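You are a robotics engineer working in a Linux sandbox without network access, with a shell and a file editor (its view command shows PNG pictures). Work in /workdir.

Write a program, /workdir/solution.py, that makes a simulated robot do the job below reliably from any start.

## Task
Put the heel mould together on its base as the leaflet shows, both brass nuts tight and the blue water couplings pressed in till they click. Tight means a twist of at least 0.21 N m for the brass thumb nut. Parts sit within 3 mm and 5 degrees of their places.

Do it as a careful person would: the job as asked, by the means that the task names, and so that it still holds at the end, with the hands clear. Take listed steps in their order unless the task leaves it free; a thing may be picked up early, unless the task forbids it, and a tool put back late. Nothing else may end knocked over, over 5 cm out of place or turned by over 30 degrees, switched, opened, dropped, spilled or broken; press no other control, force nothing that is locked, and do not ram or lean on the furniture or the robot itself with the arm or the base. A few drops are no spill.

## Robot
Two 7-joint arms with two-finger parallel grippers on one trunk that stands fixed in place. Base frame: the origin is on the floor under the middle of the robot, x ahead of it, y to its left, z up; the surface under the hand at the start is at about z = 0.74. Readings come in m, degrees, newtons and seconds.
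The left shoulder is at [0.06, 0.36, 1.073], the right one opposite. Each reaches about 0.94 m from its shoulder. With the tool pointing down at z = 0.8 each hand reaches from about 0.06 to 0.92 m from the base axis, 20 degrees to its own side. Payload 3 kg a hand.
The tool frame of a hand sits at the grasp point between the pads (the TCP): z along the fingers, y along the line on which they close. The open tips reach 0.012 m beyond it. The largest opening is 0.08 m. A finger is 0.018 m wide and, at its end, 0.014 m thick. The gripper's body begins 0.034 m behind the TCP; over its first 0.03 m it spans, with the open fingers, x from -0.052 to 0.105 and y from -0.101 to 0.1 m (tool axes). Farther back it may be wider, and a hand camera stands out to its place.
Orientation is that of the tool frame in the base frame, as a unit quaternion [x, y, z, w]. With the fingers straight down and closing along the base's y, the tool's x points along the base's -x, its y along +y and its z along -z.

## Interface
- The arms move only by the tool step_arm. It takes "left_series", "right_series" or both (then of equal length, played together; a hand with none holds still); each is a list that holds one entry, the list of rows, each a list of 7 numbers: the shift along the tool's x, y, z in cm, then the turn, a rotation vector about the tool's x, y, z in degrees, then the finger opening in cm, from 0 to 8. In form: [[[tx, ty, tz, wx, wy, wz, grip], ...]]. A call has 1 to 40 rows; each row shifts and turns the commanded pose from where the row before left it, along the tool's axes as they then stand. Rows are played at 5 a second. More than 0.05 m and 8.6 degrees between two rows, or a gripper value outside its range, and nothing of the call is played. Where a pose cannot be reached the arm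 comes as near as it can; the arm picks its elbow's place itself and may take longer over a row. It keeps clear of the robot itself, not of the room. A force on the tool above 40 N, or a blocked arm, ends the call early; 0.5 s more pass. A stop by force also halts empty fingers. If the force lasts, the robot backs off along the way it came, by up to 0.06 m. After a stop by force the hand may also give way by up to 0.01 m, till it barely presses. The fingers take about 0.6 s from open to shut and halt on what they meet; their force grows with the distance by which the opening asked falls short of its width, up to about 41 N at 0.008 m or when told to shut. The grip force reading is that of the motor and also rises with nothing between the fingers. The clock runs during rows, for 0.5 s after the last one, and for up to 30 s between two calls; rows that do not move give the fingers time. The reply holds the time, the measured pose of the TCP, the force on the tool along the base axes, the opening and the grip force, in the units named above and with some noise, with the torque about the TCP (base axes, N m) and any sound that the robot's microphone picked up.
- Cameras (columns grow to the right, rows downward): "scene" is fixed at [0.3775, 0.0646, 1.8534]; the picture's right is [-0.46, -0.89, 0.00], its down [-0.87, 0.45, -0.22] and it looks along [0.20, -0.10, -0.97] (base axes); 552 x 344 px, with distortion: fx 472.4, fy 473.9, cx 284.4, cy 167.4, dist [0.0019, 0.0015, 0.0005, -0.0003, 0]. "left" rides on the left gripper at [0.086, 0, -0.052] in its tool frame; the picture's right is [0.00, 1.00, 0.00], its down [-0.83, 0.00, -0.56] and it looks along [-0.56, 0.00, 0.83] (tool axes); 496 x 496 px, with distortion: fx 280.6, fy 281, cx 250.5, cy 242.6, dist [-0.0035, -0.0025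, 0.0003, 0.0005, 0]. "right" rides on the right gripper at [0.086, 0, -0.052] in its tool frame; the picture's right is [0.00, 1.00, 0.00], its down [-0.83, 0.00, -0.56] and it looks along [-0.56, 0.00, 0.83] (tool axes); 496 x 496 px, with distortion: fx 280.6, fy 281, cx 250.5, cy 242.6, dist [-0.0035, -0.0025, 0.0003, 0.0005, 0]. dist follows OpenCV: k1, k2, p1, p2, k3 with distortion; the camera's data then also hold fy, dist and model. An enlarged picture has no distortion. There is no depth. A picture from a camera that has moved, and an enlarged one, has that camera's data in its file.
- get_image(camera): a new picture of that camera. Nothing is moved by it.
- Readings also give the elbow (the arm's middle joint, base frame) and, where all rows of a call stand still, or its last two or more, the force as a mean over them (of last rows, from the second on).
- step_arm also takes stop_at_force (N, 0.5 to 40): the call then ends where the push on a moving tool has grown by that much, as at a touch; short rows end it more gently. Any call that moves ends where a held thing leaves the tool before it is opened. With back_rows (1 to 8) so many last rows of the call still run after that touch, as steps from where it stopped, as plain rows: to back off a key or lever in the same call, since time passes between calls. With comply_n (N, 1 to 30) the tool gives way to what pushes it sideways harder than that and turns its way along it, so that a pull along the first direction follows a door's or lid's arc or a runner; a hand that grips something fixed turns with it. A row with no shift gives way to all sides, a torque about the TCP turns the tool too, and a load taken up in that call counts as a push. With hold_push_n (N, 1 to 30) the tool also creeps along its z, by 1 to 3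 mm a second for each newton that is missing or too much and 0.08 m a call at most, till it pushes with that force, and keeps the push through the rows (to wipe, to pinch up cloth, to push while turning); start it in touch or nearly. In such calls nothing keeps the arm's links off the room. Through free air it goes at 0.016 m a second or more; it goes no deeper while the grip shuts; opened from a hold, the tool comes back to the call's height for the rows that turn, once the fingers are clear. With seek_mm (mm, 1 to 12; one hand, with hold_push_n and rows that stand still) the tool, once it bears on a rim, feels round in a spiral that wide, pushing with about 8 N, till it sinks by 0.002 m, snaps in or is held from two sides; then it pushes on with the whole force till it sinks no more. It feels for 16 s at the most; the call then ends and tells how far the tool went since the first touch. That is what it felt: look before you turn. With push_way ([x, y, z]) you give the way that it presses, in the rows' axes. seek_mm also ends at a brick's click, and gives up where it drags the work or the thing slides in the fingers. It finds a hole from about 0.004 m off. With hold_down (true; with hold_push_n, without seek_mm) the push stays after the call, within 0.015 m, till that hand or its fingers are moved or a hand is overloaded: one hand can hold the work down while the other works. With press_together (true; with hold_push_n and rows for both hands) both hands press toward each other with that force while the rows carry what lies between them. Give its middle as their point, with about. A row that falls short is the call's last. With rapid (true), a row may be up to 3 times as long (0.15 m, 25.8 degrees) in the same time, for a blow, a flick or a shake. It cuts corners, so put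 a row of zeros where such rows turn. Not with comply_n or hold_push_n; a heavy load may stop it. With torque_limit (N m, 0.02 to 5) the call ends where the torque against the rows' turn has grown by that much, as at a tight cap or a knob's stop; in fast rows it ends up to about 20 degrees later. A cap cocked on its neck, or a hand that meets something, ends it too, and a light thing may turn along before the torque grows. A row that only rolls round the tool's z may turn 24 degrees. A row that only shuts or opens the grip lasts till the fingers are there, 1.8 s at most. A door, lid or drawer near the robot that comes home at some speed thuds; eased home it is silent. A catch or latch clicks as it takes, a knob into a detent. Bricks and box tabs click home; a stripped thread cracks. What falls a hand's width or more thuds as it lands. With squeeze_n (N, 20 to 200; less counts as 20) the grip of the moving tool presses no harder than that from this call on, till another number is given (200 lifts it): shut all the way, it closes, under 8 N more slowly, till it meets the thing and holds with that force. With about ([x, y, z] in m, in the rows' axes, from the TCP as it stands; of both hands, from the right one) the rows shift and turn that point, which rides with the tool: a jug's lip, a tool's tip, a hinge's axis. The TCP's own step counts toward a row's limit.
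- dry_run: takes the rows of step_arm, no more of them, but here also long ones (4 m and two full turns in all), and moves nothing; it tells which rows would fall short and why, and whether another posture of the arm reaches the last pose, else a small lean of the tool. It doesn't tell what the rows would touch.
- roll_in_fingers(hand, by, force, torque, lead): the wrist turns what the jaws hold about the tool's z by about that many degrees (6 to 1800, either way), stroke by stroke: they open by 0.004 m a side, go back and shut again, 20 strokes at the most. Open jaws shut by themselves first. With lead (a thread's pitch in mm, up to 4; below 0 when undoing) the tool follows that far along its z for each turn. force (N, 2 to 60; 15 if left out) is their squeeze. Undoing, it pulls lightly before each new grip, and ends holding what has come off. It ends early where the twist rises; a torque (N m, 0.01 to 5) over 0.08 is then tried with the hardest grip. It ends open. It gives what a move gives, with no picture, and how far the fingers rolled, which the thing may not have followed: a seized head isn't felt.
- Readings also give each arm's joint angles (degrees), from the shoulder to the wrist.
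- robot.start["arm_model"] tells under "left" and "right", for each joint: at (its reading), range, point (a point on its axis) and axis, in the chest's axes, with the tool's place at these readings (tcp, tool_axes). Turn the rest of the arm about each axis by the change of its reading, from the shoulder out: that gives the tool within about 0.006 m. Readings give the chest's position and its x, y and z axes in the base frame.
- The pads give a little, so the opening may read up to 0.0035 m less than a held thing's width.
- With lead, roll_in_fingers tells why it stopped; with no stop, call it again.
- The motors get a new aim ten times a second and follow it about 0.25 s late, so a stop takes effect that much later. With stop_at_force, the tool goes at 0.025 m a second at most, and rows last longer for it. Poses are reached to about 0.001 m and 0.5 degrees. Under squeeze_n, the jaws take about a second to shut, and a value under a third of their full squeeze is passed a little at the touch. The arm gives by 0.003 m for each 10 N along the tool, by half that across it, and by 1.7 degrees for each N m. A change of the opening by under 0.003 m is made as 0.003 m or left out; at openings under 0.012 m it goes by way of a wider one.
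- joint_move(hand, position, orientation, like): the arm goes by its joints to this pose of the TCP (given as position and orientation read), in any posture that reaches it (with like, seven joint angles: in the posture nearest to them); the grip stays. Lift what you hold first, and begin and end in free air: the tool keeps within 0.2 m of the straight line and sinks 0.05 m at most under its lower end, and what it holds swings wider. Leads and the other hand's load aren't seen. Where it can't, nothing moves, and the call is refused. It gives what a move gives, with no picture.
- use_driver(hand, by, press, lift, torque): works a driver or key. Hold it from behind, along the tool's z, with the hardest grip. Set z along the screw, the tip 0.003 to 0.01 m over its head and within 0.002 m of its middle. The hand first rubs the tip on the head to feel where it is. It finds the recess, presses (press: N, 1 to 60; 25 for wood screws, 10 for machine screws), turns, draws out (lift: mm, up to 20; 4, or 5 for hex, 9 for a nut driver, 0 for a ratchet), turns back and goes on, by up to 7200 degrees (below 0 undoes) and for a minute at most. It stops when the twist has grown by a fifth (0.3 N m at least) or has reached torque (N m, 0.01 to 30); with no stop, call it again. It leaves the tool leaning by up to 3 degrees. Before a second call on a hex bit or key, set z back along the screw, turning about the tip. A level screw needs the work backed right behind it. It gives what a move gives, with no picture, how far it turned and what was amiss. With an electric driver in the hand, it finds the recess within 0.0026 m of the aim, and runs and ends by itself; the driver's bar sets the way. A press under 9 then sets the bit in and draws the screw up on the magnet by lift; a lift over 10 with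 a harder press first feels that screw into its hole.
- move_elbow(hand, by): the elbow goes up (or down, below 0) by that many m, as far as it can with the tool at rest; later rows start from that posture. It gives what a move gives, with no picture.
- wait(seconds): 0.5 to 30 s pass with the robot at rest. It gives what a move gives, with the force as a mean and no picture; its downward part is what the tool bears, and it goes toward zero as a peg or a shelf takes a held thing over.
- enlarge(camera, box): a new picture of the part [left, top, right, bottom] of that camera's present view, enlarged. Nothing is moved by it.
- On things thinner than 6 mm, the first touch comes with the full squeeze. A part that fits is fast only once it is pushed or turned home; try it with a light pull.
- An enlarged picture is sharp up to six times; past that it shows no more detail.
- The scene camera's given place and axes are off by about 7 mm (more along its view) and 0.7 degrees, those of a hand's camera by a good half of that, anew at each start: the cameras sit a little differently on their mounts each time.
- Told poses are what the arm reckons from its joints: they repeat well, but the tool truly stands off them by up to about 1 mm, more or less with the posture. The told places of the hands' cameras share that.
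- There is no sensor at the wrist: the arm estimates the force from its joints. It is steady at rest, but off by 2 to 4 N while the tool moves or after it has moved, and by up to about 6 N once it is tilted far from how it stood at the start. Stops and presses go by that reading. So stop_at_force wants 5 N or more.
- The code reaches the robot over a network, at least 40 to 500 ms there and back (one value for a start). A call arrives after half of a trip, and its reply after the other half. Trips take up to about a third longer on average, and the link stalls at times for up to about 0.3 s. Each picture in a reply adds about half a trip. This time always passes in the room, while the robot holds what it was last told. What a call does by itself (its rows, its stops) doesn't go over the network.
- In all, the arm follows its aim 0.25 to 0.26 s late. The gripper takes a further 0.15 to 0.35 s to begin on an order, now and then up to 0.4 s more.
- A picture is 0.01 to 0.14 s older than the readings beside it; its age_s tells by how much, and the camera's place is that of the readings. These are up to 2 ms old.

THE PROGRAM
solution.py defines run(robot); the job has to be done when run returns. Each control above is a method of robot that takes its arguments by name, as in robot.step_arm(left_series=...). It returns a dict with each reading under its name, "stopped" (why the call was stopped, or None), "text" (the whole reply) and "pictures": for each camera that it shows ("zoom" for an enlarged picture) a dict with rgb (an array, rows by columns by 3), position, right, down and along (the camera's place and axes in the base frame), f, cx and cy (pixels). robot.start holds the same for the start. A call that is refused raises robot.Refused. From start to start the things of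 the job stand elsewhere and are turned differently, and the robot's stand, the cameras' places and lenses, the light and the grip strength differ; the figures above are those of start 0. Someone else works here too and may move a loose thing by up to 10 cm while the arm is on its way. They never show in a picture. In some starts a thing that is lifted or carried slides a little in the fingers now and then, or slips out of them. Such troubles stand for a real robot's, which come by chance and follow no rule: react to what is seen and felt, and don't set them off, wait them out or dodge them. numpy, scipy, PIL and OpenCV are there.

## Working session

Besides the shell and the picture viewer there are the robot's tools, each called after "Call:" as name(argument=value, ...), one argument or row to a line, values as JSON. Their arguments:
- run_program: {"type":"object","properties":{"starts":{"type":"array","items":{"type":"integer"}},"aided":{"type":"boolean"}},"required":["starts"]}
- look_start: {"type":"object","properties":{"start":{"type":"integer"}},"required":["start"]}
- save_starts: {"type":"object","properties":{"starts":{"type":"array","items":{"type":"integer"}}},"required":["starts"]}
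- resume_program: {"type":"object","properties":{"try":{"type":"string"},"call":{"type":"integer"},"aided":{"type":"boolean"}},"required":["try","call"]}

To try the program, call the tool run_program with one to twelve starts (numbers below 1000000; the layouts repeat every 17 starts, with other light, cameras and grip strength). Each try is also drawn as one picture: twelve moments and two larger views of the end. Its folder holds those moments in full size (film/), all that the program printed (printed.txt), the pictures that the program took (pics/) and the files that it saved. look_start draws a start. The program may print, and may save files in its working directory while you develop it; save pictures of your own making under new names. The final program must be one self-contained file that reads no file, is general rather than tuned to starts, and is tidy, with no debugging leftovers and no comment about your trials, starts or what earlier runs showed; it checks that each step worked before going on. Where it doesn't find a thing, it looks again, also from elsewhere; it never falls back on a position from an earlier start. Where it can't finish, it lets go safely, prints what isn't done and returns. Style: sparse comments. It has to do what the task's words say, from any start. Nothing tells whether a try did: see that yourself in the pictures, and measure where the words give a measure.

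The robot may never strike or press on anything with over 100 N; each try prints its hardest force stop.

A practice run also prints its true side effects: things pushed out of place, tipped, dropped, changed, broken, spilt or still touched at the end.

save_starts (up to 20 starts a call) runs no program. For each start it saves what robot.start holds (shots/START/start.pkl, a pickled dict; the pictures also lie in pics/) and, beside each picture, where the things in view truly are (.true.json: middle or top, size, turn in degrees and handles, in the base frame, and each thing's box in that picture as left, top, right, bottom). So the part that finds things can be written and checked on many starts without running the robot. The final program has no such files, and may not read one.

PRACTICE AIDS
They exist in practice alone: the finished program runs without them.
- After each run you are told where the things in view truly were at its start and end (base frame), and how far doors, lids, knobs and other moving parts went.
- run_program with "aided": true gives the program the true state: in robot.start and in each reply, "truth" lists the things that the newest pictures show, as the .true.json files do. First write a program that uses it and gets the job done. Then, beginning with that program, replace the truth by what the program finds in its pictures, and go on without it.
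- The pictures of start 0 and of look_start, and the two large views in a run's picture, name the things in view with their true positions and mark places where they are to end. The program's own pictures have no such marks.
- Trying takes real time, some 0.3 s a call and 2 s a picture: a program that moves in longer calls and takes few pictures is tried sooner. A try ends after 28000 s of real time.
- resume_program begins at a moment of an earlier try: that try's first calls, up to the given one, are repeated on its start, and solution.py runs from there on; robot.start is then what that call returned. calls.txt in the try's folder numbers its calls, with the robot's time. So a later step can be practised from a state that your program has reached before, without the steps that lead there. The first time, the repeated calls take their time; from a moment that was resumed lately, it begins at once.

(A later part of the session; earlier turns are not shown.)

```bash
cd /workdir; cat src/g_work.py
```

```text
HAND = np.vstack([PALM, fingers(0, OPEN / 2, OPEN)])
TOUCH = 10
GIVE = 0.22 * MM


class Mover:
    """Moves the hands over the table and looks at things."""

    def __init__(self, bench, arms):
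        self.bench, self.arms = bench, arms
        self.move = self.held = None

    def routes(self, arm, start, target, load=None, but=()):
        """Ways over everything from one pose to another, straight or by the near side of the table; the best first."""
        relief, found = self.bench.relief(*but, least=0.05), []
        cloud = HAND if load is None else np.vstack([HAND, load])
        inward = [Pose(end.R, np.clip(end.p, (0.47, -0.45, 0), (0.5, 0.45, 9))) for end in (start, target)]
        for via in ([], inward[:1], inward[1:], inward):
            ends = [start, *via, target]
            R, p = stacked([start] + [pose for a, b in zip(ends, ends[1:]) for pose in arm.between(a, b, 0.012, 5)])
            lowest = floors(cloud, R, p, relief, (10,)).max() + 0.012
            for floor in lowest + 0.02 * np.arange(8):
                cost, forearm = arm.posture(R, np.maximum(p, (-9, -9, floor)))
                if headroom(forearm, relief).min() > 0:
                    break
            cost = floor - TABLE + 0.04 * len(via) + 0.3 * (cost.max() == np.inf)
            stops = [Pose(end.R, np.maximum(end.p, (-9, -9, floor))) for end in ends] + [target]
            if cost < 0.2 and not via:
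                yield stops
            else:
                found.append((cost, stops))
        yield from (stops for _, stops in sorted(found, key=lambda pair: pair[0]))

    def over(self, pose, least=0.06, cloud=HAND):
        """The pose raised till the hand is clear of everything, however wide it opens."""
        floor = floors(cloud, *stacked([pose]), self.bench.relief(), (10,))[0, 0]
        return Pose(pose.R, (*pose.p[:2], max(pose.p[2] + least, floor + 0.012)))

    def intrusion(self, pose, opening, *but):
        """How far short of the pose the hand would be stopped, coming from above."""
        return floors(np.vstack([PALM, fingers(opening)]), *stacked([pose]), self.bench.relief(*but), (0,))[0, 0] - pose.p[2]

    def load(self, arm):
        return self.held(self.move.thing.shape.skin[:500]) if self.held and self.move.arm is arm else None

    def fly(self, arm, target):
        """Moves the hand over everything to a pose; gives whether it got there."""
        if self.load(arm) is None and arm.grip < OPEN:
            self.drive(arm, self.over(arm.aim, 0), step=0.01)
            arm.grip = OPEN
        for stops in self.routes(arm, arm.aim, target, self.load(arm)):
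            if arm.can(*stops):
                self.drive(arm, *[stop for stop in stops[:-1] for _ in range(3)], target, target)
                note_arm(arm)
                return np.linalg.norm(arm.pose.p - target.p) < 0.01 and np.linalg.norm(rotvec(arm.pose.R @ target.R.T)) < 0.07
        return False

    def park(self, arm):
        """Brings the hand home, and the arm back to an easy posture, which it loses over many moves."""
        arrived = np.linalg.norm(arm.pose.p - arm.home.p) < 0.02 or self.fly(arm, arm.home)
        if not arrived:
            self.drive(arm, Pose(arm.aim.R, np.maximum(arm.aim.p, (-9, -9, arm.home.p[2]))))
        if not arrived or arm.is_wound:
            note('  unwind', arm.side, arrived, arm.swivel, arm.read('joint angles').round())
            arm.unwind()
            self.check_hold(arm.state['stopped'])

    def travel(self, arm, target):
        for each in sorted(self.arms, key=lambda each: each is arm):
            if each is not arm or arm.is_wound and not self.held:
                self.park(each)
        if not self.fly(arm, target):
            self.park(arm)
            if not self.fly(arm, target):
                raise Trouble(f'the {arm.side} hand finds no way')
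        if arm.swivel > 20:
            note('  elbow', arm.side, arm.swivel)
            arm.act('move_elbow', by=0.3)
            note('  elbow now', arm.swivel, ((arm.pose.p - target.p) / MM).round(1))
            self.check_hold(arm.state['stopped'])

    def drive(self, arm, *stops, **options):
        """A move that may be stopped only by a touch that it feels for; gives whether it was."""
        stopped = arm.go(*stops, **options)['stopped']
        self.check_hold(stopped)
        if stopped and 'stop_at_force' not in options:
            raise Trouble(f'the {arm.side} hand was {stopped}')
        return bool(stopped)

    def check_hold(self, stopped):
        if stopped and 'as was asked' not in stopped: note('  STOP', stopped, self.move and self.move.arm.width, self.move and self.move.arm.pose.p.round(3), self.move and heard(self.move.arm))
        if self.held and ('left the tool' in str(stopped) or self.move.arm.width < 3 * MM):
            self.bench.leads.append((self.move.arm.pose @ self.held)(self.move.thing.shape.middle))
            self.held = None
            raise Mishap(f'the {self.move.thing.shape.name} slipped out')

    def lower(self, arm, end, past=0.0, force=TOUCH, first=()):
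        """Goes down to a pose, or till it touches; gives how far short of it the hand stays."""
        if headroom(arm.forearm + end.p - arm.pose.p, self.bench.relief()) < -4 * MM:
            raise Trouble(f'there is no room for the {arm.side} forearm')
        n = 0 if self.held else int((arm.aim.p[2] - end.p[2] - 0.01) / (5 * MM))
        if n < 2 or not self.drive(arm, end.shifted(0.01 * Z), step=5 * MM, stop_at_force=force):
            self.drive(arm, *first, end.shifted(-past * Z), step=2 * MM, stop_at_force=force)
        note('  lower', ((arm.pose.p - end.p) / MM).round(1), arm.read('ft_force').round(1), arm.state['stopped'], heard(arm))
        return arm.pose.p[2] - end.p[2]

    def peer(self, point, distance, span, count=2):
        """Pictures of a place from several sides."""
        relief, options, views = self.bench.relief(), [], []
        marks = point + square(span / MM / 4, span / MM / 8)
        marks[:, 2] += np.clip(5 * MM - relief.gap(marks), 0, None)
        for arm in self.arms:
            poses = [arm.aiming(point, distance * k, attitude(yaw, lean))
                     for k in (1, 1.35) for yaw in range(0, 360, 30) for lean in (-12, 4, 20)]
            R, p = stacked(poses)
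            low = floors(HAND[::3], R, p, relief, (15,))[:, 0] + 0.02 > p[:, 2]
            for pose, cost in zip(poses, np.where(low, np.inf, reach_cost(arm, R, p, relief))):
                way = pose(arm.lens.p) - point
                hidden = (relief.gap(marks[:, None] + unit(point + way - marks)[:, None] * RAY[10:, None]) < 0).any(1).mean()
                options.append([cost + 6 * hidden + 3 * np.linalg.norm(way) / distance + arm.effort(pose), arm, pose, way])
        for _ in range(count + 4):
            cost, arm, pose, way = min(options, key=lambda option: option[0])
            if cost == np.inf or len(views) == count:
                break
            for option in options:
                option[0] += 4 * ramp(angle(option[3], way), 50, 5)
            with contextlib.suppress(Trouble):
                self.travel(arm, pose)
                views.append(arm.look(point, span))
        return views

    def confirm(self, arm, thing, leeway=1):
        """Fits a thing anew from where the hand hovers, and in doubt from more sides; gives how it has shifted, if only a little."""
        shape, old, hover = thing.shape, squared(thing.shape, thing.pose), arm.aim
        span = 2 * shape.radius + 0.04
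        views = [arm.look(thing.middle, span)]
        verdict, pose = self.bench.refit(thing, views)
        shot(views[0], [(shape, pose)], 'confirm')
        note('  confirm', *verdict, *shape.apart(pose, old))
        sure = shape.alike(pose, old) and verdict.edges > 0.6 or lies_flat(shape, pose) and verdict.edges > 0.78
        if shape is not PLATE and (not sure or views[0].find(pose(shape.skin[:100]))[2].mean() < 0.7):
            views += self.peer(thing.middle, 0.17, span + 0.03)
            verdict, pose = self.bench.refit(thing, views)
            shot(views[-1], [(shape, pose)], 'confirm2')
            note('  confirm again', *verdict, *shape.apart(pose, old))
        if verdict.edges < (0.48 if verdict.good else 0.7):
            self.bench.lose(thing)
            raise Mishap(f'the {shape.name} is not where it was')
        thing.pose = shape.nearest(squared(shape, pose), old)
        if not shape.alike(thing.pose, old, leeway):
            raise Mishap(f'the {shape.name} lies otherwise than thought')
        if len(views) > 1:
            self.travel(arm, hover)
        return thing.pose @ old.inv()


class Worker(Mover):
    """Handles single parts and keeps the bench up to date."""

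    def take(self, move):
        arm, thing = move.arm, move.thing
        self.travel(arm, self.over(move.grasp))
        grasp, width = self.confirm(arm, thing, 2.4) @ move.grasp, np.ptp(move.held(thing.shape.skin)[:, 1])
        if np.linalg.norm(grasp.p - move.grasp.p) > 2.5 * MM and self.intrusion(grasp, move.opening, thing) > 0:
            raise Mishap(f'the {thing.shape.name} lies too near something else')
        routes = self.routes(arm, grasp, move.goal.pose @ move.held.inv(), move.held(thing.shape.skin[:500]), (thing,))
        if not any(arm.can(grasp, *stops) for stops in routes):
            raise Trouble('the move is out of reach')
        arm.grip = move.opening
        self.drive(arm, *[self.over(grasp)] * 4)
        if self.lower(arm, grasp) > 2.5 * MM:
            raise Trouble(f'something is in the way of the {thing.shape.name}')
        held = move.held.shifted(((arm.pose.inv() @ grasp @ move.held).p - move.held.p) * (1, 0, 1))
        arm.open(0)
        note('  shut', arm.width / MM, width / MM, arm.read('gripper_force'))
        if not 0.6 * width < arm.width < move.opening - 4 * MM:
            arm.open(move.opening)
            raise Trouble(f'the grip on the {thing.shape.name} failed')
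        self.bench.things.remove(thing)
        thing.pose, self.move, self.held = arm.pose @ held, move, held
        self.drive(arm, grasp.shifted(0.03 * Z), step=4 * MM)
        if self.bench.rim[cell_of(thing.middle)] < 0.11:
            self.leave_rim(arm)

    def leave_rim(self, arm):
        """Draws the held part inward low over the table, since near the edge a fall would end on the floor."""
        relief, rim, ways = self.bench.relief(), self.bench.rim, []
        cloud = np.vstack([PALM, fingers(arm.width), self.load(arm)])
        for degrees in range(0, 360, 20):
            R, p = stacked([arm.aim.shifted(far * level(degrees)) for far in np.linspace(0, 0.15, 16)])
            p[:, 2] = max(floors(cloud, R, p, relief, (10,)).max() + 0.01, p[0, 2])
            cost = 1.5 * (p[0, 2] - arm.aim.p[2]) + rim[cell_of(p[0])] - rim[cell_of(p[-1])] + reach_cost(arm, R, p, relief).max() / 200
            ways.append((cost, [Pose(R[0], p[i]) for i in (0, 0, -1)]))
        cost, stops = min(ways, key=lambda way: way[0])
        note('  rim', cost, rim[cell_of(stops[0].p)], rim[cell_of(stops[-1].p)], (stops[0].p[2] - arm.aim.p[2]) / MM)
        if cost < 0 and arm.can(*stops):
            self.drive(arm, *stops, step=0.02)

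    def in_hand(self):
        """Sees how the part sits in the fingers; in doubt, against more than one background."""
        arm, shape = self.move.arm, self.move.thing.shape
        tool, start, views = arm.pose, arm.pose @ self.held, []
        for rise in (0, 0.035, 0.08):
            if rise:
                self.drive(arm, *[tool.shifted(rise * (Z - X / 2))] * 3, step=0.02)
            views.append(arm.look((arm.pose @ self.held)(shape.middle), 2 * shape.radius + 0.025))
            views[-1].told = tool @ arm.pose.inv() @ views[-1].told
            pose = refine(shape, start, views, Relief.BARE, (1, 1, 1, 0.4, 0.6, 0.4), axes=tool.R)
            edges = judge(shape, pose, views, Relief.BARE).edges
            if edges > 0.8:
                break
        else:
            steps, tries = grid(range(-12, 13), [0], range(-12, 13)) @ tool.R.T * MM, []
            for degrees in range(-27, 28, 3):
                turned = start.turned(turn(tool.R[:, 1], degrees), tool(PAD))
                score = scan(shape, turned, steps, views, Relief.BARE, 100) - 5 * np.linalg.norm(steps, axis=1)
                tries.append((score.max() - abs(degrees) / 500, turned.shifted(steps[score.argmax()])))
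            for _, rough in sorted(tries, key=lambda t: -t[0])[:4]:
                other = refine(shape, rough, views, Relief.BARE, (2, 1, 2, 0.5, 3, 0.5), axes=tool.R)
                if judge(shape, other, views, Relief.BARE).edges > edges + 0.05:
                    edges, pose = judge(shape, other, views, Relief.BARE).edges, other
        shot(views[-1], [(shape, pose)], 'hand')
        note('  in hand', edges, len(views), ((pose(shape.middle) - start(shape.middle)) @ tool.R / MM).round(1), np.degrees(rotvec(pose.R @ start.R.T) @ tool.R).round(1))
        if edges > 0.45:
            self.held = tool.inv() @ pose

    def bring(self, shift):
        """Carries the held part to a place near its goal, and checks the hold on the way."""
        arm, goal = self.move.arm, self.move.goal
        self.travel(arm, self.over((goal.pose @ self.held.inv()).shifted(shift), 0, self.load(arm)).shifted(0.035 * Z))
        self.in_hand()
        end = goal.pose @ self.held.inv()
        if self.intrusion(end, arm.width + 2 * MM) > 4 * MM:
            raise Trouble(f'the {self.move.thing.shape.name} has slid too far in the fingers')
        hover = end.shifted(shift)
        self.drive(arm, Pose(hover.R, np.maximum(hover.p, (-9, -9, arm.aim.p[2]))), hover, hover, step=0.014, bend=4)

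    def host_shift(self, arm, slot):
        """How far a slot seems to lie from where it is thought to be; the held part's look shares that error."""
        shape, host, view = self.move.thing.shape, self.bench.all(slot.host)[0], arm.view(5, 5, 490, 490)
        for piece in shape.pieces:
            view.cover(view.camera.local((arm.pose @ self.held)(piece)))
        relief = self.bench.solids(host)
        pose = refine(host.shape, host.pose, [view], relief, (1, 1, 0.3, 0.05, 0.05, 0.1), (1.5, 1, 0.6))
        shot(view, [(host.shape, pose)], 'host')
        note('  host', judge(host.shape, pose, [view], relief).edges, ((pose(slot.local.p) - host.pose(slot.local.p)) / MM).round(1))
        if judge(host.shape, pose, [view], relief).edges > 0.45:
            return pose(slot.local.p) - host.pose(slot.local.p)
        return arm.pose.R[:, 1] * self.held(shape.middle)[1]

    def insert(self):
        """Brings the held part into its slot; gives the tool's pose for the part fully home."""
        arm, goal, slot = self.move.arm, self.move.goal, self.move.goal.slot
        aside = self.bench.all(slot.host)[0].pose.R @ slot.aside
        hover, gate = aside + (slot.entry + 0.012) * Z, (0.017 if aside.any() else slot.entry + 3 * MM) * Z
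        for radius in (1.5, 2.5, 1.5):
            self.bring(hover)
            seat = goal.settled.shifted(self.host_shift(arm, slot)) @ self.held.inv()
            self.drive(arm, *[seat.shifted(hover)] * 3, step=5 * MM)
            if self.lower(arm, seat.shifted(aside + gate)) < 2 * MM:
                arm.aim = arm.pose
                if self.feel_in(arm, seat, seat.shifted(gate), radius * MM):
                    if aside.any():
                        snug = Pose(seat.R, (*(seat.p - aside / 2)[:2], arm.pose.p[2] + MM))
                        self.drive(arm, snug, step=MM, stop_at_force=TOUCH)
                    return seat
            self.drive(arm, Pose(seat.R, (*arm.pose.p[:2], seat.p[2] + hover[2])), step=4 * MM)
        raise Trouble(f'the {slot.name} does not go in')

    def feel_in(self, arm, seat, gate, radius):
        """Lowers the part into its slot; where it catches, pushes harder, then tries all round."""
        goal = self.move.goal
        short = goal.pose.p - goal.settled.p
        enough = max(short[2] + 1.5 * MM, goal.slot.tight)
        self.lower(arm, seat.shifted(short), 1.5 * MM, first=[gate] * 2)
        for degrees in (None, 0, 180, 60, 240, 120, 300):
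            high = arm.pose.p[2] - seat.p[2]
            if high < enough:
                return True
            if degrees is None:
                self.lower(arm, seat.shifted(short), 4 * MM, 2 * TOUCH)
            else:
                aim = seat.shifted(radius * level(degrees))
                self.drive(arm, arm.pose.shifted(4 * MM * Z), *[aim.shifted((high + 4 * MM) * Z)] * 2)
                self.lower(arm, aim.shifted(short), 2 * MM, 1.5 * TOUCH)
        return arm.pose.p[2] - seat.p[2] < max(enough, min(goal.slot.entry / 2, 6 * MM))

    def push(self, arm, force):
        """Presses down till the hand sinks no more. Under load it strays aside and cants the part, so it yields to that force."""
        aside, snaps = np.zeros(3), arm.snaps
        for _ in range(6):
            before = arm.pose.p
            arm.press(force, aside)
            aside = np.clip(GIVE * arm.read('ft_force'), -2 * MM, 2 * MM) * (1, 1, 0)
            note('  push', ((arm.pose.p - before) / MM).round(1), arm.read('ft_force').round(1), arm.read('moment').round(2), arm.state['stopped'], heard(arm))
            if arm.snaps > snaps or before[2] - arm.pose.p[2] < 0.6 * MM and np.linalg.norm(aside) < 0.5 * MM:
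                break

    def tighten(self, arm, seat):
        """Screws the nut down; it is tight once the twist has stopped the wrist, and at once stops it again."""
        stops = 0
        for _ in range(6):
            reply = arm.act('roll_in_fingers', by=1800, force=60, torque=0.3, lead=1.25)
            note('  roll', ((arm.pose.p - seat.p) / MM).round(1), reply['stopped'], heard(arm), arm.state['clock'])
            stops = stops * (reply['fingers rolled'] < 120) + 1 if 'torque asked' in str(reply['stopped']) else 0
            if stops == 2:
                break
        arm.grip = arm.width
        return stops == 2

    def set_down(self, goal):
        self.bring(0.04 * Z)
        if self.lower(self.move.arm, goal.pose @ self.held.inv(), 1.5 * MM) > 0.01:
            raise Trouble('the place on the table is not free')
        self.let_go(goal.settled)

    def abandon(self):
        """Puts the held part down on whatever is under it."""
        arm, shape = self.move.arm, self.move.thing.shape
        self.lower(arm, arm.pose.shifted(-height_of(shape, arm.pose @ self.held) * MM * Z))
        self.let_go(arm.pose @ self.held)

    def let_go(self, pose):
        """Opens a little and rises; the part is taken to be at the pose."""
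        arm, thing = self.move.arm, self.move.thing
        thing.pose, self.held = pose, None
        self.bench.things.append(thing)
        if arm.grip == 0:
            arm.open(max(arm.width, np.ptp(self.move.held(thing.shape.skin)[:, 1])) + 5 * MM)
        self.withdraw(arm)

    def withdraw(self, arm):
        self.drive(arm, arm.pose.shifted(0.02 * Z), step=4 * MM)
        self.drive(arm, self.over(arm.aim, 0.035))
        arm.open(OPEN)

    def transfer(self, move):
        arm, thing, goal = move.arm, move.thing, move.goal
        note('==', thing.shape.name, thing.middle.round(3), 'to', goal.slot.name if goal.slot else goal.pose.p.round(3), arm.side, move.cost, desc(move.grasp), '>', desc(goal.pose @ move.held.inv()), 'clock', arm.state['clock'])
        if self.held:
            self.move = move
        else:
            self.take(move)
        if goal.slot is None:
            self.set_down(goal)
            with contextlib.suppress(Trouble):
                self.confirm(arm, thing)
            return
        snaps, seat = arm.snaps, self.insert()
        thing.slot, thing.tries = goal.slot, 0
        if goal.slot.tight and thing.shape is not NUT:
            self.push(arm, 25)
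            self.drive(arm, *[arm.aim.shifted(GIVE * arm.read('ft_force')[2] * Z)] * 2)
            arm.aim = arm.pose
        thing.fast = self.tighten(arm, seat) if thing.shape is NUT else arm.snaps > snaps or thing.shape is not COUPLING
        self.let_go(goal.settled)
        self.inspect(arm, thing)

    def inspect(self, arm, thing):
        """Sees whether a part sits in its slot, and how high; if not, it is noted where it is, or lost."""
        shape, span = thing.shape, 2 * thing.shape.radius + 0.04
        views = [arm.look(thing.middle, span)]
        edges, pose = self.bench.seating(thing, views)
        if edges < 0.6 or not shape.alike(pose.shifted((thing.pose.p - pose.p) * Z * bool(thing.slot.tight)), thing.pose, 0.8):
            views += self.peer(thing.middle, 0.15 + shape.radius, span)
            edges, pose = self.bench.seating(thing, views)
        off, tilt = pose(shape.middle) - thing.middle, shape.apart(pose, thing.pose)[1]
        thing.high = max(off[2], 0.0)
        thing.done = thing.fast and thing.high < (1.2 if shape is SPRUE and not thing.tries else 2) * MM and tilt < 3.5
        if edges < 0.48:
            self.bench.lose(thing)
            raise Trouble(f'the {thing.slot.name} is not seen in its place')
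        if np.linalg.norm(off[:2]) > 2.5 * MM or not (thing.done or thing.slot.tight or thing.tries < 1 and shape is not CAVITY):
            thing.pose, thing.slot, thing.done, thing.tries = pose, None, False, 0
            raise Trouble(f'the {shape.name} does not sit right')

    def secure(self, thing):
        """Screws or presses home a part that is in its slot but not yet fast."""
        nut, top = thing.shape is NUT, thing.pose((0, 0, thing.shape.hull[:, 2].max()))
        note('== secure', thing.slot.name, thing.high / MM, thing.tries)
        thing.tries += 1
        tip = (0, 0, 0) if nut else (4.5 * MM, 0, 0.012)
        options = [(arm, Pose(R, top - R @ tip)) for arm in self.arms for R in map(attitude, range(0, 360, 30))]
        relief = self.bench.relief(thing)
        arm, seat = min(options, key=lambda o: reach_cost(o[0], *stacked([o[1]]), relief)[0] + o[0].effort(o[1]))
        self.travel(arm, self.over(seat, 0.035 + thing.high))
        snaps = arm.snaps
        arm.open(0.04 if nut else 0)
        if nut:
            self.lower(arm, seat.shifted(thing.high * Z))
            thing.fast = self.tighten(arm, seat)
        else:
            self.lower(arm, seat, 1.5 * MM)
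            self.push(arm, 28 if thing.slot.tight else 15)
            if thing.slot.tight and (arm.pose.p[2] > seat.p[2] + 2 * MM or not thing.fast and arm.snaps == snaps):
                inward = unit((arm.shoulder - seat.p) * (1, 1, 0))
                self.drive(arm, arm.aim.shifted(7 * MM * (0.22 * inward - Z)), step=MM, stop_at_force=20)
                note('  hard', ((arm.pose.p - seat.p) / MM).round(1), arm.read('ft_force').round(1))
            thing.fast = thing.fast or arm.snaps > snaps
        self.withdraw(arm)
        self.inspect(arm, thing)

    def pull(self, plate, pull):
        arm = pull.arm
        note('== pull', arm.side, pull.opening, desc(pull.start), np.linalg.norm(pull.start.p - pull.end.p))
        self.travel(arm, self.over(pull.start))
        self.confirm(arm, plate)
        if not arm.can(pull.start, pull.end, self.over(pull.end)):
            raise Trouble('the plate is out of reach')
        arm.open(pull.opening)
        if self.lower(arm, pull.start) > 3 * MM:
            raise Trouble('something is in the way behind the plate')
        self.bench.lose(plate)
        self.drive(arm, pull.end, pull.end, step=4 * MM, stop_at_force=25)
        note('  pulled', ((arm.pose.p - pull.end.p) / MM).round(1), arm.read('ft_force'), arm.state['stopped'])
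        clear = arm.pose.shifted(2 * MM * unit(pull.start.p - pull.end.p))
        self.drive(arm, clear, clear, clear.shifted(0.03 * Z), step=4 * MM)
```

```bash
cd /workdir; cat src/f_plan.py
```

```text
PAD = np.array([0, 0, 3.3 * MM])
LEANS = (0, *(k * lean for lean in (8, 15, 20, 25, 30, 35, 40, 43, 46, 50, 55, 60) for k in (1, -1)))
SKEWS = (0, -12, 12, -23, 23, -34, 34)
ROOM = 7 * MM
PLATE_LINE = 0.095
Goal = collections.namedtuple('Goal', 'cost pose settled slot')
Grips = collections.namedtuple('Grips', 'least arm pose opening R p cost')
Move = collections.namedtuple('Move', 'cost thing arm grasp held opening goal')
Pull = collections.namedtuple('Pull', 'cost arm opening start end')


def hand_cloud():
    """Points on the shut fingers and on the rest of the hand."""
    clouds = []
    for i, piece in enumerate(hand_pieces(0)):
        pitch, hull = (3 if i in (0, 2) else 5 if i < 8 else 14) * MM, ConvexHull(piece)
        points = []
        for triangle in piece[hull.simplices[hull.equations[:, 2] > -0.5]]:
            n = int(np.linalg.norm(triangle - np.roll(triangle, 1, 0), axis=1).max() / pitch * 1.5) + 1
            points.append(np.array([(a, b, n - a - b) for a in range(n + 1) for b in range(n + 1 - a)]) / n @ triangle)
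        points = np.vstack(points)
        clouds.append(np.vstack([piece[hull.vertices], points[np.unique(np.round(points / pitch), axis=0, return_index=True)[1]]]))
    return np.vstack(clouds[:4]), np.vstack(clouds[4:])


FINGERS, PALM = hand_cloud()


def fingers(*openings):
    return np.vstack([FINGERS + np.outer(np.sign(FINGERS[:, 1] + 1e-6 * (np.arange(len(FINGERS)) - len(FINGERS) / 2)), Y) * opening / 2
                      for opening in openings])


def stacked(poses):
    return np.array([pose.R for pose in poses]), np.array([pose.p for pose in poses])


def floors(points, R, p, relief, margins):
    """For many poses of a cloud: how low each can come from above, for each margin (mm) around the things."""
    _, first, back = np.unique(np.round(np.c_[R[:, :, :2].reshape(-1, 6) * 200, p[:, :2] / (0.5 * MM)]).astype(int), axis=0,
                               return_index=True, return_inverse=True)
    points, found = points.astype(np.float32), []
    for i in np.array_split(first, len(first) // 40 + 1):
        cloud = points @ np.swapaxes(R[i], 1, 2).astype(np.float32) + (p[i] * (1, 1, 0)).astype(np.float32)[:, None]
        cells = relief.cells(cloud)
        found.append(np.transpose([(relief.grown(m)[cells] - cloud[..., 2]).max(1, initial=-1) for m in margins]))
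    return TABLE + np.vstack(found)[back.ravel()]


def crowding(points, R, p, relief, cost):
    """Adds to the cost of each pose how close the cloud comes to things; inf where it does not pass."""
    cost = cost.copy()
    for cloud in points[::12], points:
        alive = np.flatnonzero(cost < np.inf)
        if len(alive):
            tight = floors(cloud, R[alive], p[alive], relief, (1, 3, 6)) > p[alive, 2:] - 1.3 * MM
            cost[alive] += np.where(tight[:, 0], np.inf, tight[:, 1:] @ (1.0, 0.4) * (cloud is points))
    return cost


def headroom(forearm, relief):
    return np.minimum(relief.gap(forearm, 28) - 0.058, relief.gap(forearm, 52) - 0.03).min(-1)


def reach_cost(arm, R, p, relief):
    cost, forearm = arm.posture(R, p)
    return np.where(headroom(forearm, relief) < 0, np.inf, cost)


def closing_ways(shape, pose):
    """Directions, level or nearly, in which the jaws might close on the part."""
    axis = pose.R[:, 2]
    if shape.period:
        ways = [*pose.R.T, *-pose.R.T]
    elif abs(axis[2]) > 0.99:
        ways = [level(degrees) for degrees in range(0, 360, 15)]
    else:
        ways = [turn(axis, degrees) @ unit(np.cross(axis, Z)) for degrees in range(0, 360, 15)]
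        ways += [level(heading(axis) + degrees) for degrees in range(0, 360, 15) if degrees % 180 != 90 and shape.radius < 0.022]
    return [way for way in ways if abs(way[2]) < 0.35]


@functools.lru_cache(500)
def pad_places(shape, attitude_):
    """For a part in this attitude, its centre at the origin and the jaws closing along y: the width, and rows of
    a lean, a place of the pads and a cost. A small part with no faces square to the jaws is simply pinched."""
    R = np.reshape(attitude_, (3, 3))
    skin, normals, extra = (shape.skin - shape.centre) @ R.T, shape.normals @ R[1], 0
    along, rows, full = skin[:, 1], [], None
    faces = [skin[(k * along > (k * along).max() - 0.8 * MM) & (k * normals > 0.98) & (np.abs(skin[:, 0]) < 0.05)] for k in (1, -1)]
    if not min(map(len, faces)):
        faces, extra = [grid(*[(-2 * MM, 0, 2 * MM)] * 3)], 4
    if np.ptp(along) > 0.062 or extra and shape.radius > 0.022:
        return 0, np.zeros((0, 5))
    lo, hi = np.vstack(faces).min(0), np.vstack(faces).max(0)
    offsets = np.arange(-13, 14) * 3 * MM
    pads = grid(offsets[(offsets > lo[0] - 5 * MM) & (offsets < hi[0] + 5 * MM)], [(along.max() + along.min()) / 2],
                np.arange(hi[2] + 8 * MM, max(lo[2] - 4 * MM, hi[2] - 0.04), -1.5 * MM))
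    for lean in LEANS:
        borne = np.min([(np.abs((face - pads[:, None]) @ attitude(0, lean)[:, ::2]) < 7.8 * MM).all(2).sum(1) for face in faces], 0)
        full = full or max(1, 0.85 * borne.max())
        cost = extra + 2 * (1 - np.minimum(borne / full, 1)) + abs(lean) / 25 + 0.5 * (lean != 0) + np.abs(pads[:, 0]) / shape.play
        rows.append(np.c_[np.full(len(pads), lean), pads, cost][borne > 0.3 * full])
    return np.ptp(along), np.vstack(rows)


def holds(shape, pose):
    """Tool poses that hold the part, with their costs, by the width that they close on."""
    found = collections.defaultdict(list)
    for way in closing_ways(shape, pose):
        across = unit(np.cross(way, Z))
        frame = Pose(np.c_[across, way, np.cross(across, way)], pose(shape.centre))
        R = frame.R.T @ pose.R
        width, rows = pad_places(shape, tuple(np.round(R if shape.period else swing(Z, R[:, 2]), 3).ravel() + 0.0))
        if len(rows):
            R = frame.R @ Rotation.from_rotvec(np.outer(np.radians(rows[:, 0]), Y)).as_matrix() @ DOWN
            found[round(width / 0.002) * 0.002].append((R, frame(rows[:, 1:4]) - R @ PAD, rows[:, 4] + 3 * abs(way[2])))
    return {width: [np.concatenate(column) for column in zip(*groups)] for width, groups in found.items()}


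def tippings(shape, R, axis):
    """Turns about a level axis after which the part can be let go: the turn, that at which it settles, and a cost."""
    degrees, hull = np.arange(-200, 201), (shape.hull - shape.centre) @ R.T
    height = -(np.outer(np.cos(np.radians(degrees)), hull @ Z) + np.outer(np.sin(np.radians(degrees)), hull @ np.cross(Z, axis))).min(1)
    bends = np.diff(np.sign(np.diff(height)))
    crests = np.r_[-200, degrees[1:-1][bends < 0], 200]
    for rest in degrees[1:-1][(bends > 0) & (np.abs(degrees[1:-1]) < 135) & (np.abs(degrees[1:-1]) > 5)]:
        toward = (rest - crests) * np.sign(rest)
        for short in (0, 8, 14, 20, 28):
            if short == 0 or short < toward[toward > 0].min() - 9:
                yield rest - np.sign(rest) * short, rest, short / 12 + 6 * (np.abs(toward).min() < 11)


class Planner:
    def __init__(self, bench, arms):
        self.bench, self.arms, self.failed = bench, arms, []

    def grudge(self, R, p):
        """The cost of being near tool poses that have failed."""
        return sum(penalty * (np.linalg.norm(p - pose.p, axis=1) < 0.02) * ramp((R * pose.R).sum((1, 2)), 2.8, 2.98)
                   for pose, penalty in self.failed)

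    def grips(self, thing, without=(), suits=None, skews=(0,)):
        """Batches of ways to take a thing, the likeliest first. Jaws that come at a skew turn a block square as they shut,
        which gains reach but does only for moving it about."""
        shape, lying, batches = thing.shape, squared(thing.shape, thing.pose), []
        around, including = self.bench.relief(thing, *without), self.bench.relief(*without)
        for skew in skews:
            pose = lying.turned(turn(Z, skew), lying(shape.centre))
            for width, (R, p, cost) in holds(shape, pose).items():
                face = np.ptp(pose(shape.skin) @ unit(np.cross(R[0, :, 1], Z)))
                opening = max(width, np.ptp(lying(shape.skin) @ R[0, :, 1])) + ROOM
                keep = suits(np.swapaxes(R, 1, 2) @ pose.R) if suits else np.ones(len(R), bool)
                if keep.any() and opening < OPEN and abs(skew) < 0.56 * heading((width, face)):
                    R, p, cost = R[keep], p[keep], cost[keep] + self.grudge(R[keep], p[keep]) + abs(skew) / 10
                    for arm in self.arms:
                        total = cost + reach_cost(arm, R, p, including)
                        order = np.argsort(total, kind='stable')[:(total < np.inf).sum()]
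                        batches += [(Grips(total[i[0]], arm, pose, opening, R[i], p[i], total[i]), width)
                                    for i in np.split(order, 150 * 2 ** np.arange(10)) if len(i)]
        for grips, width in sorted(batches, key=lambda batch: batch[0].least):
            cost = crowding(fingers(grips.opening, width), grips.R, grips.p, around, grips.cost)
            cost = crowding(PALM, grips.R, grips.p, including, cost)
            yield grips._replace(R=grips.R[cost < np.inf], p=grips.p[cost < np.inf], cost=cost[cost < np.inf])

    def moves(self, thing, goals, batches):
        """For each goal that the thing can be taken to in one grip, the best such move; the best of all comes first."""
        if not goals:
            return []
        relief, found = self.bench.relief(thing), {}
        (goal_R, goal_p), extra = stacked([goal.pose for goal in goals]), np.array([goal.cost for goal in goals])
        for least, arm, pose, opening, R, p, cost in batches:
            if found and least > min(move.cost for move in found.values()) - extra.min():
                break
            turns = goal_R @ pose.R.T
            z, y = (turns[:, 2] @ R[:, :, k].T for k in (2, 1))
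            to, by = np.nonzero((z < -0.48) & (np.abs(y) < 0.36))
            if len(to):
                width = np.ptp(pose(thing.shape.skin) @ R[0, :, 1])
                there = turns[to] @ R[by], np.einsum('nij,nj->ni', turns[to], p[by] - pose.p) + goal_p[to]
                total = cost[by] + extra[to] + reach_cost(arm, *there, relief) + self.grudge(*there) + 0.4 * ramp(there[0][:, 0, 0], -1, 1)
                total = crowding(PALM, *there, relief, crowding(fingers(width + 5 * MM, width), *there, relief, total))
                order = np.argsort(total)[:(total < np.inf).sum()]
                for i in order[np.unique(to[order], return_index=True)[1]]:
                    if to[i] not in found or total[i] < found[to[i]].cost:
                        grasp = Pose(R[by[i]], p[by[i]])
                        found[to[i]] = Move(total[i], thing, arm, grasp, grasp.inv() @ pose, opening, goals[to[i]])
        return sorted(found.values(), key=lambda move: move.cost)

    def into(self, thing, slots):
        """Moves that take a thing straight to one of the slots."""
        goals = [Goal(0.25 * short, pose.shifted(short * MM * Z), pose, slot) for slot in slots
                 for pose in thing.shape.copies(self.bench.place_of(slot)) for short in slot.shorts]
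        most = np.cos(np.radians(1 if thing.shape is NUT else 61))
        return self.moves(thing, goals, self.grips(thing, suits=lambda held: (-held[:, 2, 2] > most) & (np.abs(held[:, 1, 2]) < 0.1)))

    def spots(self, thing, most):
        """Roomy places on the table within easy reach, with their costs."""
        rim = self.bench.rim
        room = cv2.distanceTransform((self.bench.relief(thing).map[::2, ::2] == 0).astype(np.uint8), cv2.DIST_L2, 5) * CELL
        x, y = np.indices(room.shape) * CELL + np.reshape(Relief.LOW, (2, 1, 1))
        merit = np.minimum(room, 0.13) / 0.03 - np.hypot((x - 0.45) / 0.14, y / 0.2) ** 2 - 3 * ramp(rim, 0.12, 0.04)
        merit = ((merit + 20) * (rim > 0.04) * (room > min(thing.shape.radius, 0.03) + 0.02)).astype(np.float32)
        found = []
        while len(found) < most and merit.max() > 0:
            cell = np.unravel_index(merit.argmax(), merit.shape)
            found.append((np.array([x[cell], y[cell]]), (24.4 - merit[cell]) / 2))
            merit[np.hypot(x - x[cell], y - y[cell]) < 0.06] = 0
        return found

    def free_places(self, thing, turns, most):
        """Goals on free parts of the table. turns: the attitude in which it is let go, that in which it settles, and a cost."""
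        shape, goals = thing.shape, []
        for (spot, price), (R, settled, cost) in itertools.product(self.spots(thing, most), turns):
            for yaw in range(0, 360, 15 if len(turns) < 9 else 45):
                goals.append(Goal(price + cost, *(shape.resting(turn(Z, yaw) @ each, spot, TABLE) for each in (R, settled)), None))
        if not goals:
            return []
        R, p = stacked([goal.pose for goal in goals])
        close = floors(shape.skin[:300], R, p, self.bench.relief(thing), (12, 30, 50)) > p[:, 2:] + 2 * MM
        return [goal._replace(cost=goal.cost + 1.5 * near.sum()) for goal, near in zip(goals, close)
                if not near[0] and self.bench.top[cell_of(goal.pose(shape.skin[:60]))].all()]

    def resting_places(self, thing):
        """Those where it lies as it does now; if it is tilted, in one of the two nearest ways of resting."""
        R = squared(thing.shape, thing.pose).R
        rests = laid(thing.shape, R)
        turns = [(rests[0], rests[0], 0)]
        if angle(rests[0][2], R[2]) > 5:
            turns = [(rest, rest, 1 - rest[2, 2]) for rest in rests[:2]] + [(R, rests[0], 8)]
        return self.free_places(thing, turns, 12 if thing.shape is PLATE else 5)

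    def aside(self, thing):
        goals = self.resting_places(thing)
        moves = self.moves(thing, goals, self.grips(thing))
        if thing.shape in (CAVITY, LOCK) and (not moves or moves[0].cost > 8):
            moves = self.moves(thing, goals, self.grips(thing, skews=SKEWS))
        return moves

    def tipped(self, thing):
        """Moves onto the table after which a thing stands more nearly upright."""
        shape, pose = thing.shape, squared(thing.shape, thing.pose)
        ways = [way for way in closing_ways(shape, pose) if 0 <= heading(way) + 1 < 180 and abs(way @ pose.R[:, 2]) + abs(way[2]) < 0.05]
        turns = [(turn(way, at) @ pose.R, turn(way, rest) @ pose.R, cost) for way in ways
                 for at, rest, cost in tippings(shape, pose.R, way) if (turn(way, rest) @ pose.R)[2, 2] > pose.R[2, 2] + 0.5]
        return self.moves(thing, self.free_places(thing, turns, 3), self.grips(thing))

    def unloading(self, move, held):
        """Moves that put down the part in the hand: where it came from if it stood firm there, or on a free spot."""
        thing = move.thing
        back = Goal(0 if lies_flat(thing.shape, thing.pose) or thing.pose.R[2, 2] > 0.99 else 12, thing.pose, thing.pose, None)
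        grips = Grips(0, move.arm, thing.pose, move.opening, *stacked([thing.pose @ held.inv()]), np.zeros(1))
        return self.moves(thing, [back] + self.resting_places(thing), [grips]) or [move._replace(goal=back)]

    def by_way_of_table(self, thing, slots):
        """Moves onto the table from where the thing can be taken to a slot, or else is more nearly upright or can be tipped so."""
        start, found, lying = thing.pose, [], thing.pose.R[2, 2] < 0.9
        for moves in self.tipped(thing) if lying else [], self.aside(thing):
            tried, good = set(), 0
            for move in sorted(moves, key=lambda move: move.cost - 2 * move.goal.settled.R[2, 2]):
                settled = move.goal.settled
                key = (*np.round(settled(thing.shape.middle)[:2], 2), *np.round(1.5 * settled.R[:, 2]))
                if key not in tried and len(tried) < (8 if found else 20) and good < 3:
                    tried.add(key)
                    thing.pose = settled
                    onward = self.into(thing, slots)
                    if onward or settled.R[2, 2] > start.R[2, 2] + 0.4 or lying and not found and self.tipped(thing):
                        found.append(move._replace(cost=move.cost + (onward[0].cost if onward else 50 - 20 * settled.R[2, 2])))
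                    thing.pose, good = start, good + bool(onward)
        return sorted(found, key=lambda move: move.cost)

    def can_take(self, thing, without=()):
        return any(len(grips.cost) for grips in self.grips(thing, without, skews=SKEWS if thing.shape in (CAVITY, LOCK) else (0,)))

    def pulls(self, plate, without=()):
        """Ways to draw the plate toward the base, with fingers behind its edge or behind one of its rings."""
        base, found = self.bench.base.pose, []
        pose = base.inv() @ PLATE.nearest(plate.pose, base)
        around, including = self.bench.relief(plate, *without), self.bench.relief(*without)
        hooks = [(OPEN, 0.026, 3 * MM, 12 * MM, np.arange(-6, 7) * 0.015), (0, 0.026, 3 * MM, 12 * MM, np.arange(-8, 9) * 0.015),
                 (0, 0.009, 15 * MM, 19 * MM, np.array([-PORT_Y, PORT_Y]) * MM)]

        def behind(along):
            return pose((0, along, 0))[0] - PLATE_LINE
        for (opening, catch, low, high, places), yaw, lean in itertools.product(hooks, (0, 180), LEANS):
            R, tips, stops, cost = attitude(yaw, lean), fingers(opening), [], []
            height = low - (tips @ R[2]).min()
            x = PLATE_LINE + catch - (tips @ R[0])[tips @ R[2] + height < high].min()
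            for along in places:
                feet = along + np.array([-1, 1]) * (opening / 2 + 7 * MM)
                if abs(along) < opening / 2 - 5 * MM:
                    stop, gain = 0, behind(0) + abs(behind(feet[0]) - behind(feet[1]))
                else:
                    inner, gain = min(feet, key=abs), min((behind(np.sign(along) * 0.143) + 0.014) / 2, behind(0))
                    stop = behind(inner) - gain * (1 + abs(inner) / 0.143)
                back = max(map(behind, feet)) + 5 * MM
                stops.append([(x + way, pose((0, along, 0))[1], height) for way in (back, (back + stop) / 2, stop)])
                cost.append(abs(lean) / 25 + abs(along) / 0.05 + (opening == 0) + low / 0.005 - gain / 0.005 if gain > 3 * MM else np.inf)
            stops, Rs, sink = base(stops), np.tile(base.R @ R, (len(stops), 1, 1)), -3.5 * MM * (low > 0.01) * Z
            for arm in self.arms:
                total = np.array(cost)
                for i, relief in enumerate((including, around, around)):
                    total = total + reach_cost(arm, Rs, stops[:, i], relief) * (i == 0 or 1e-9)
                    total = crowding(np.vstack([tips, PALM]), Rs, stops[:, i], relief, total)
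                found += [Pull(total[i], arm, opening, Pose(Rs[i], stops[i, 0] + sink), Pose(Rs[i], stops[i, 2] + sink))
                          for i in np.flatnonzero(total < np.inf)]
        return sorted(found, key=lambda pull: pull.cost)
```

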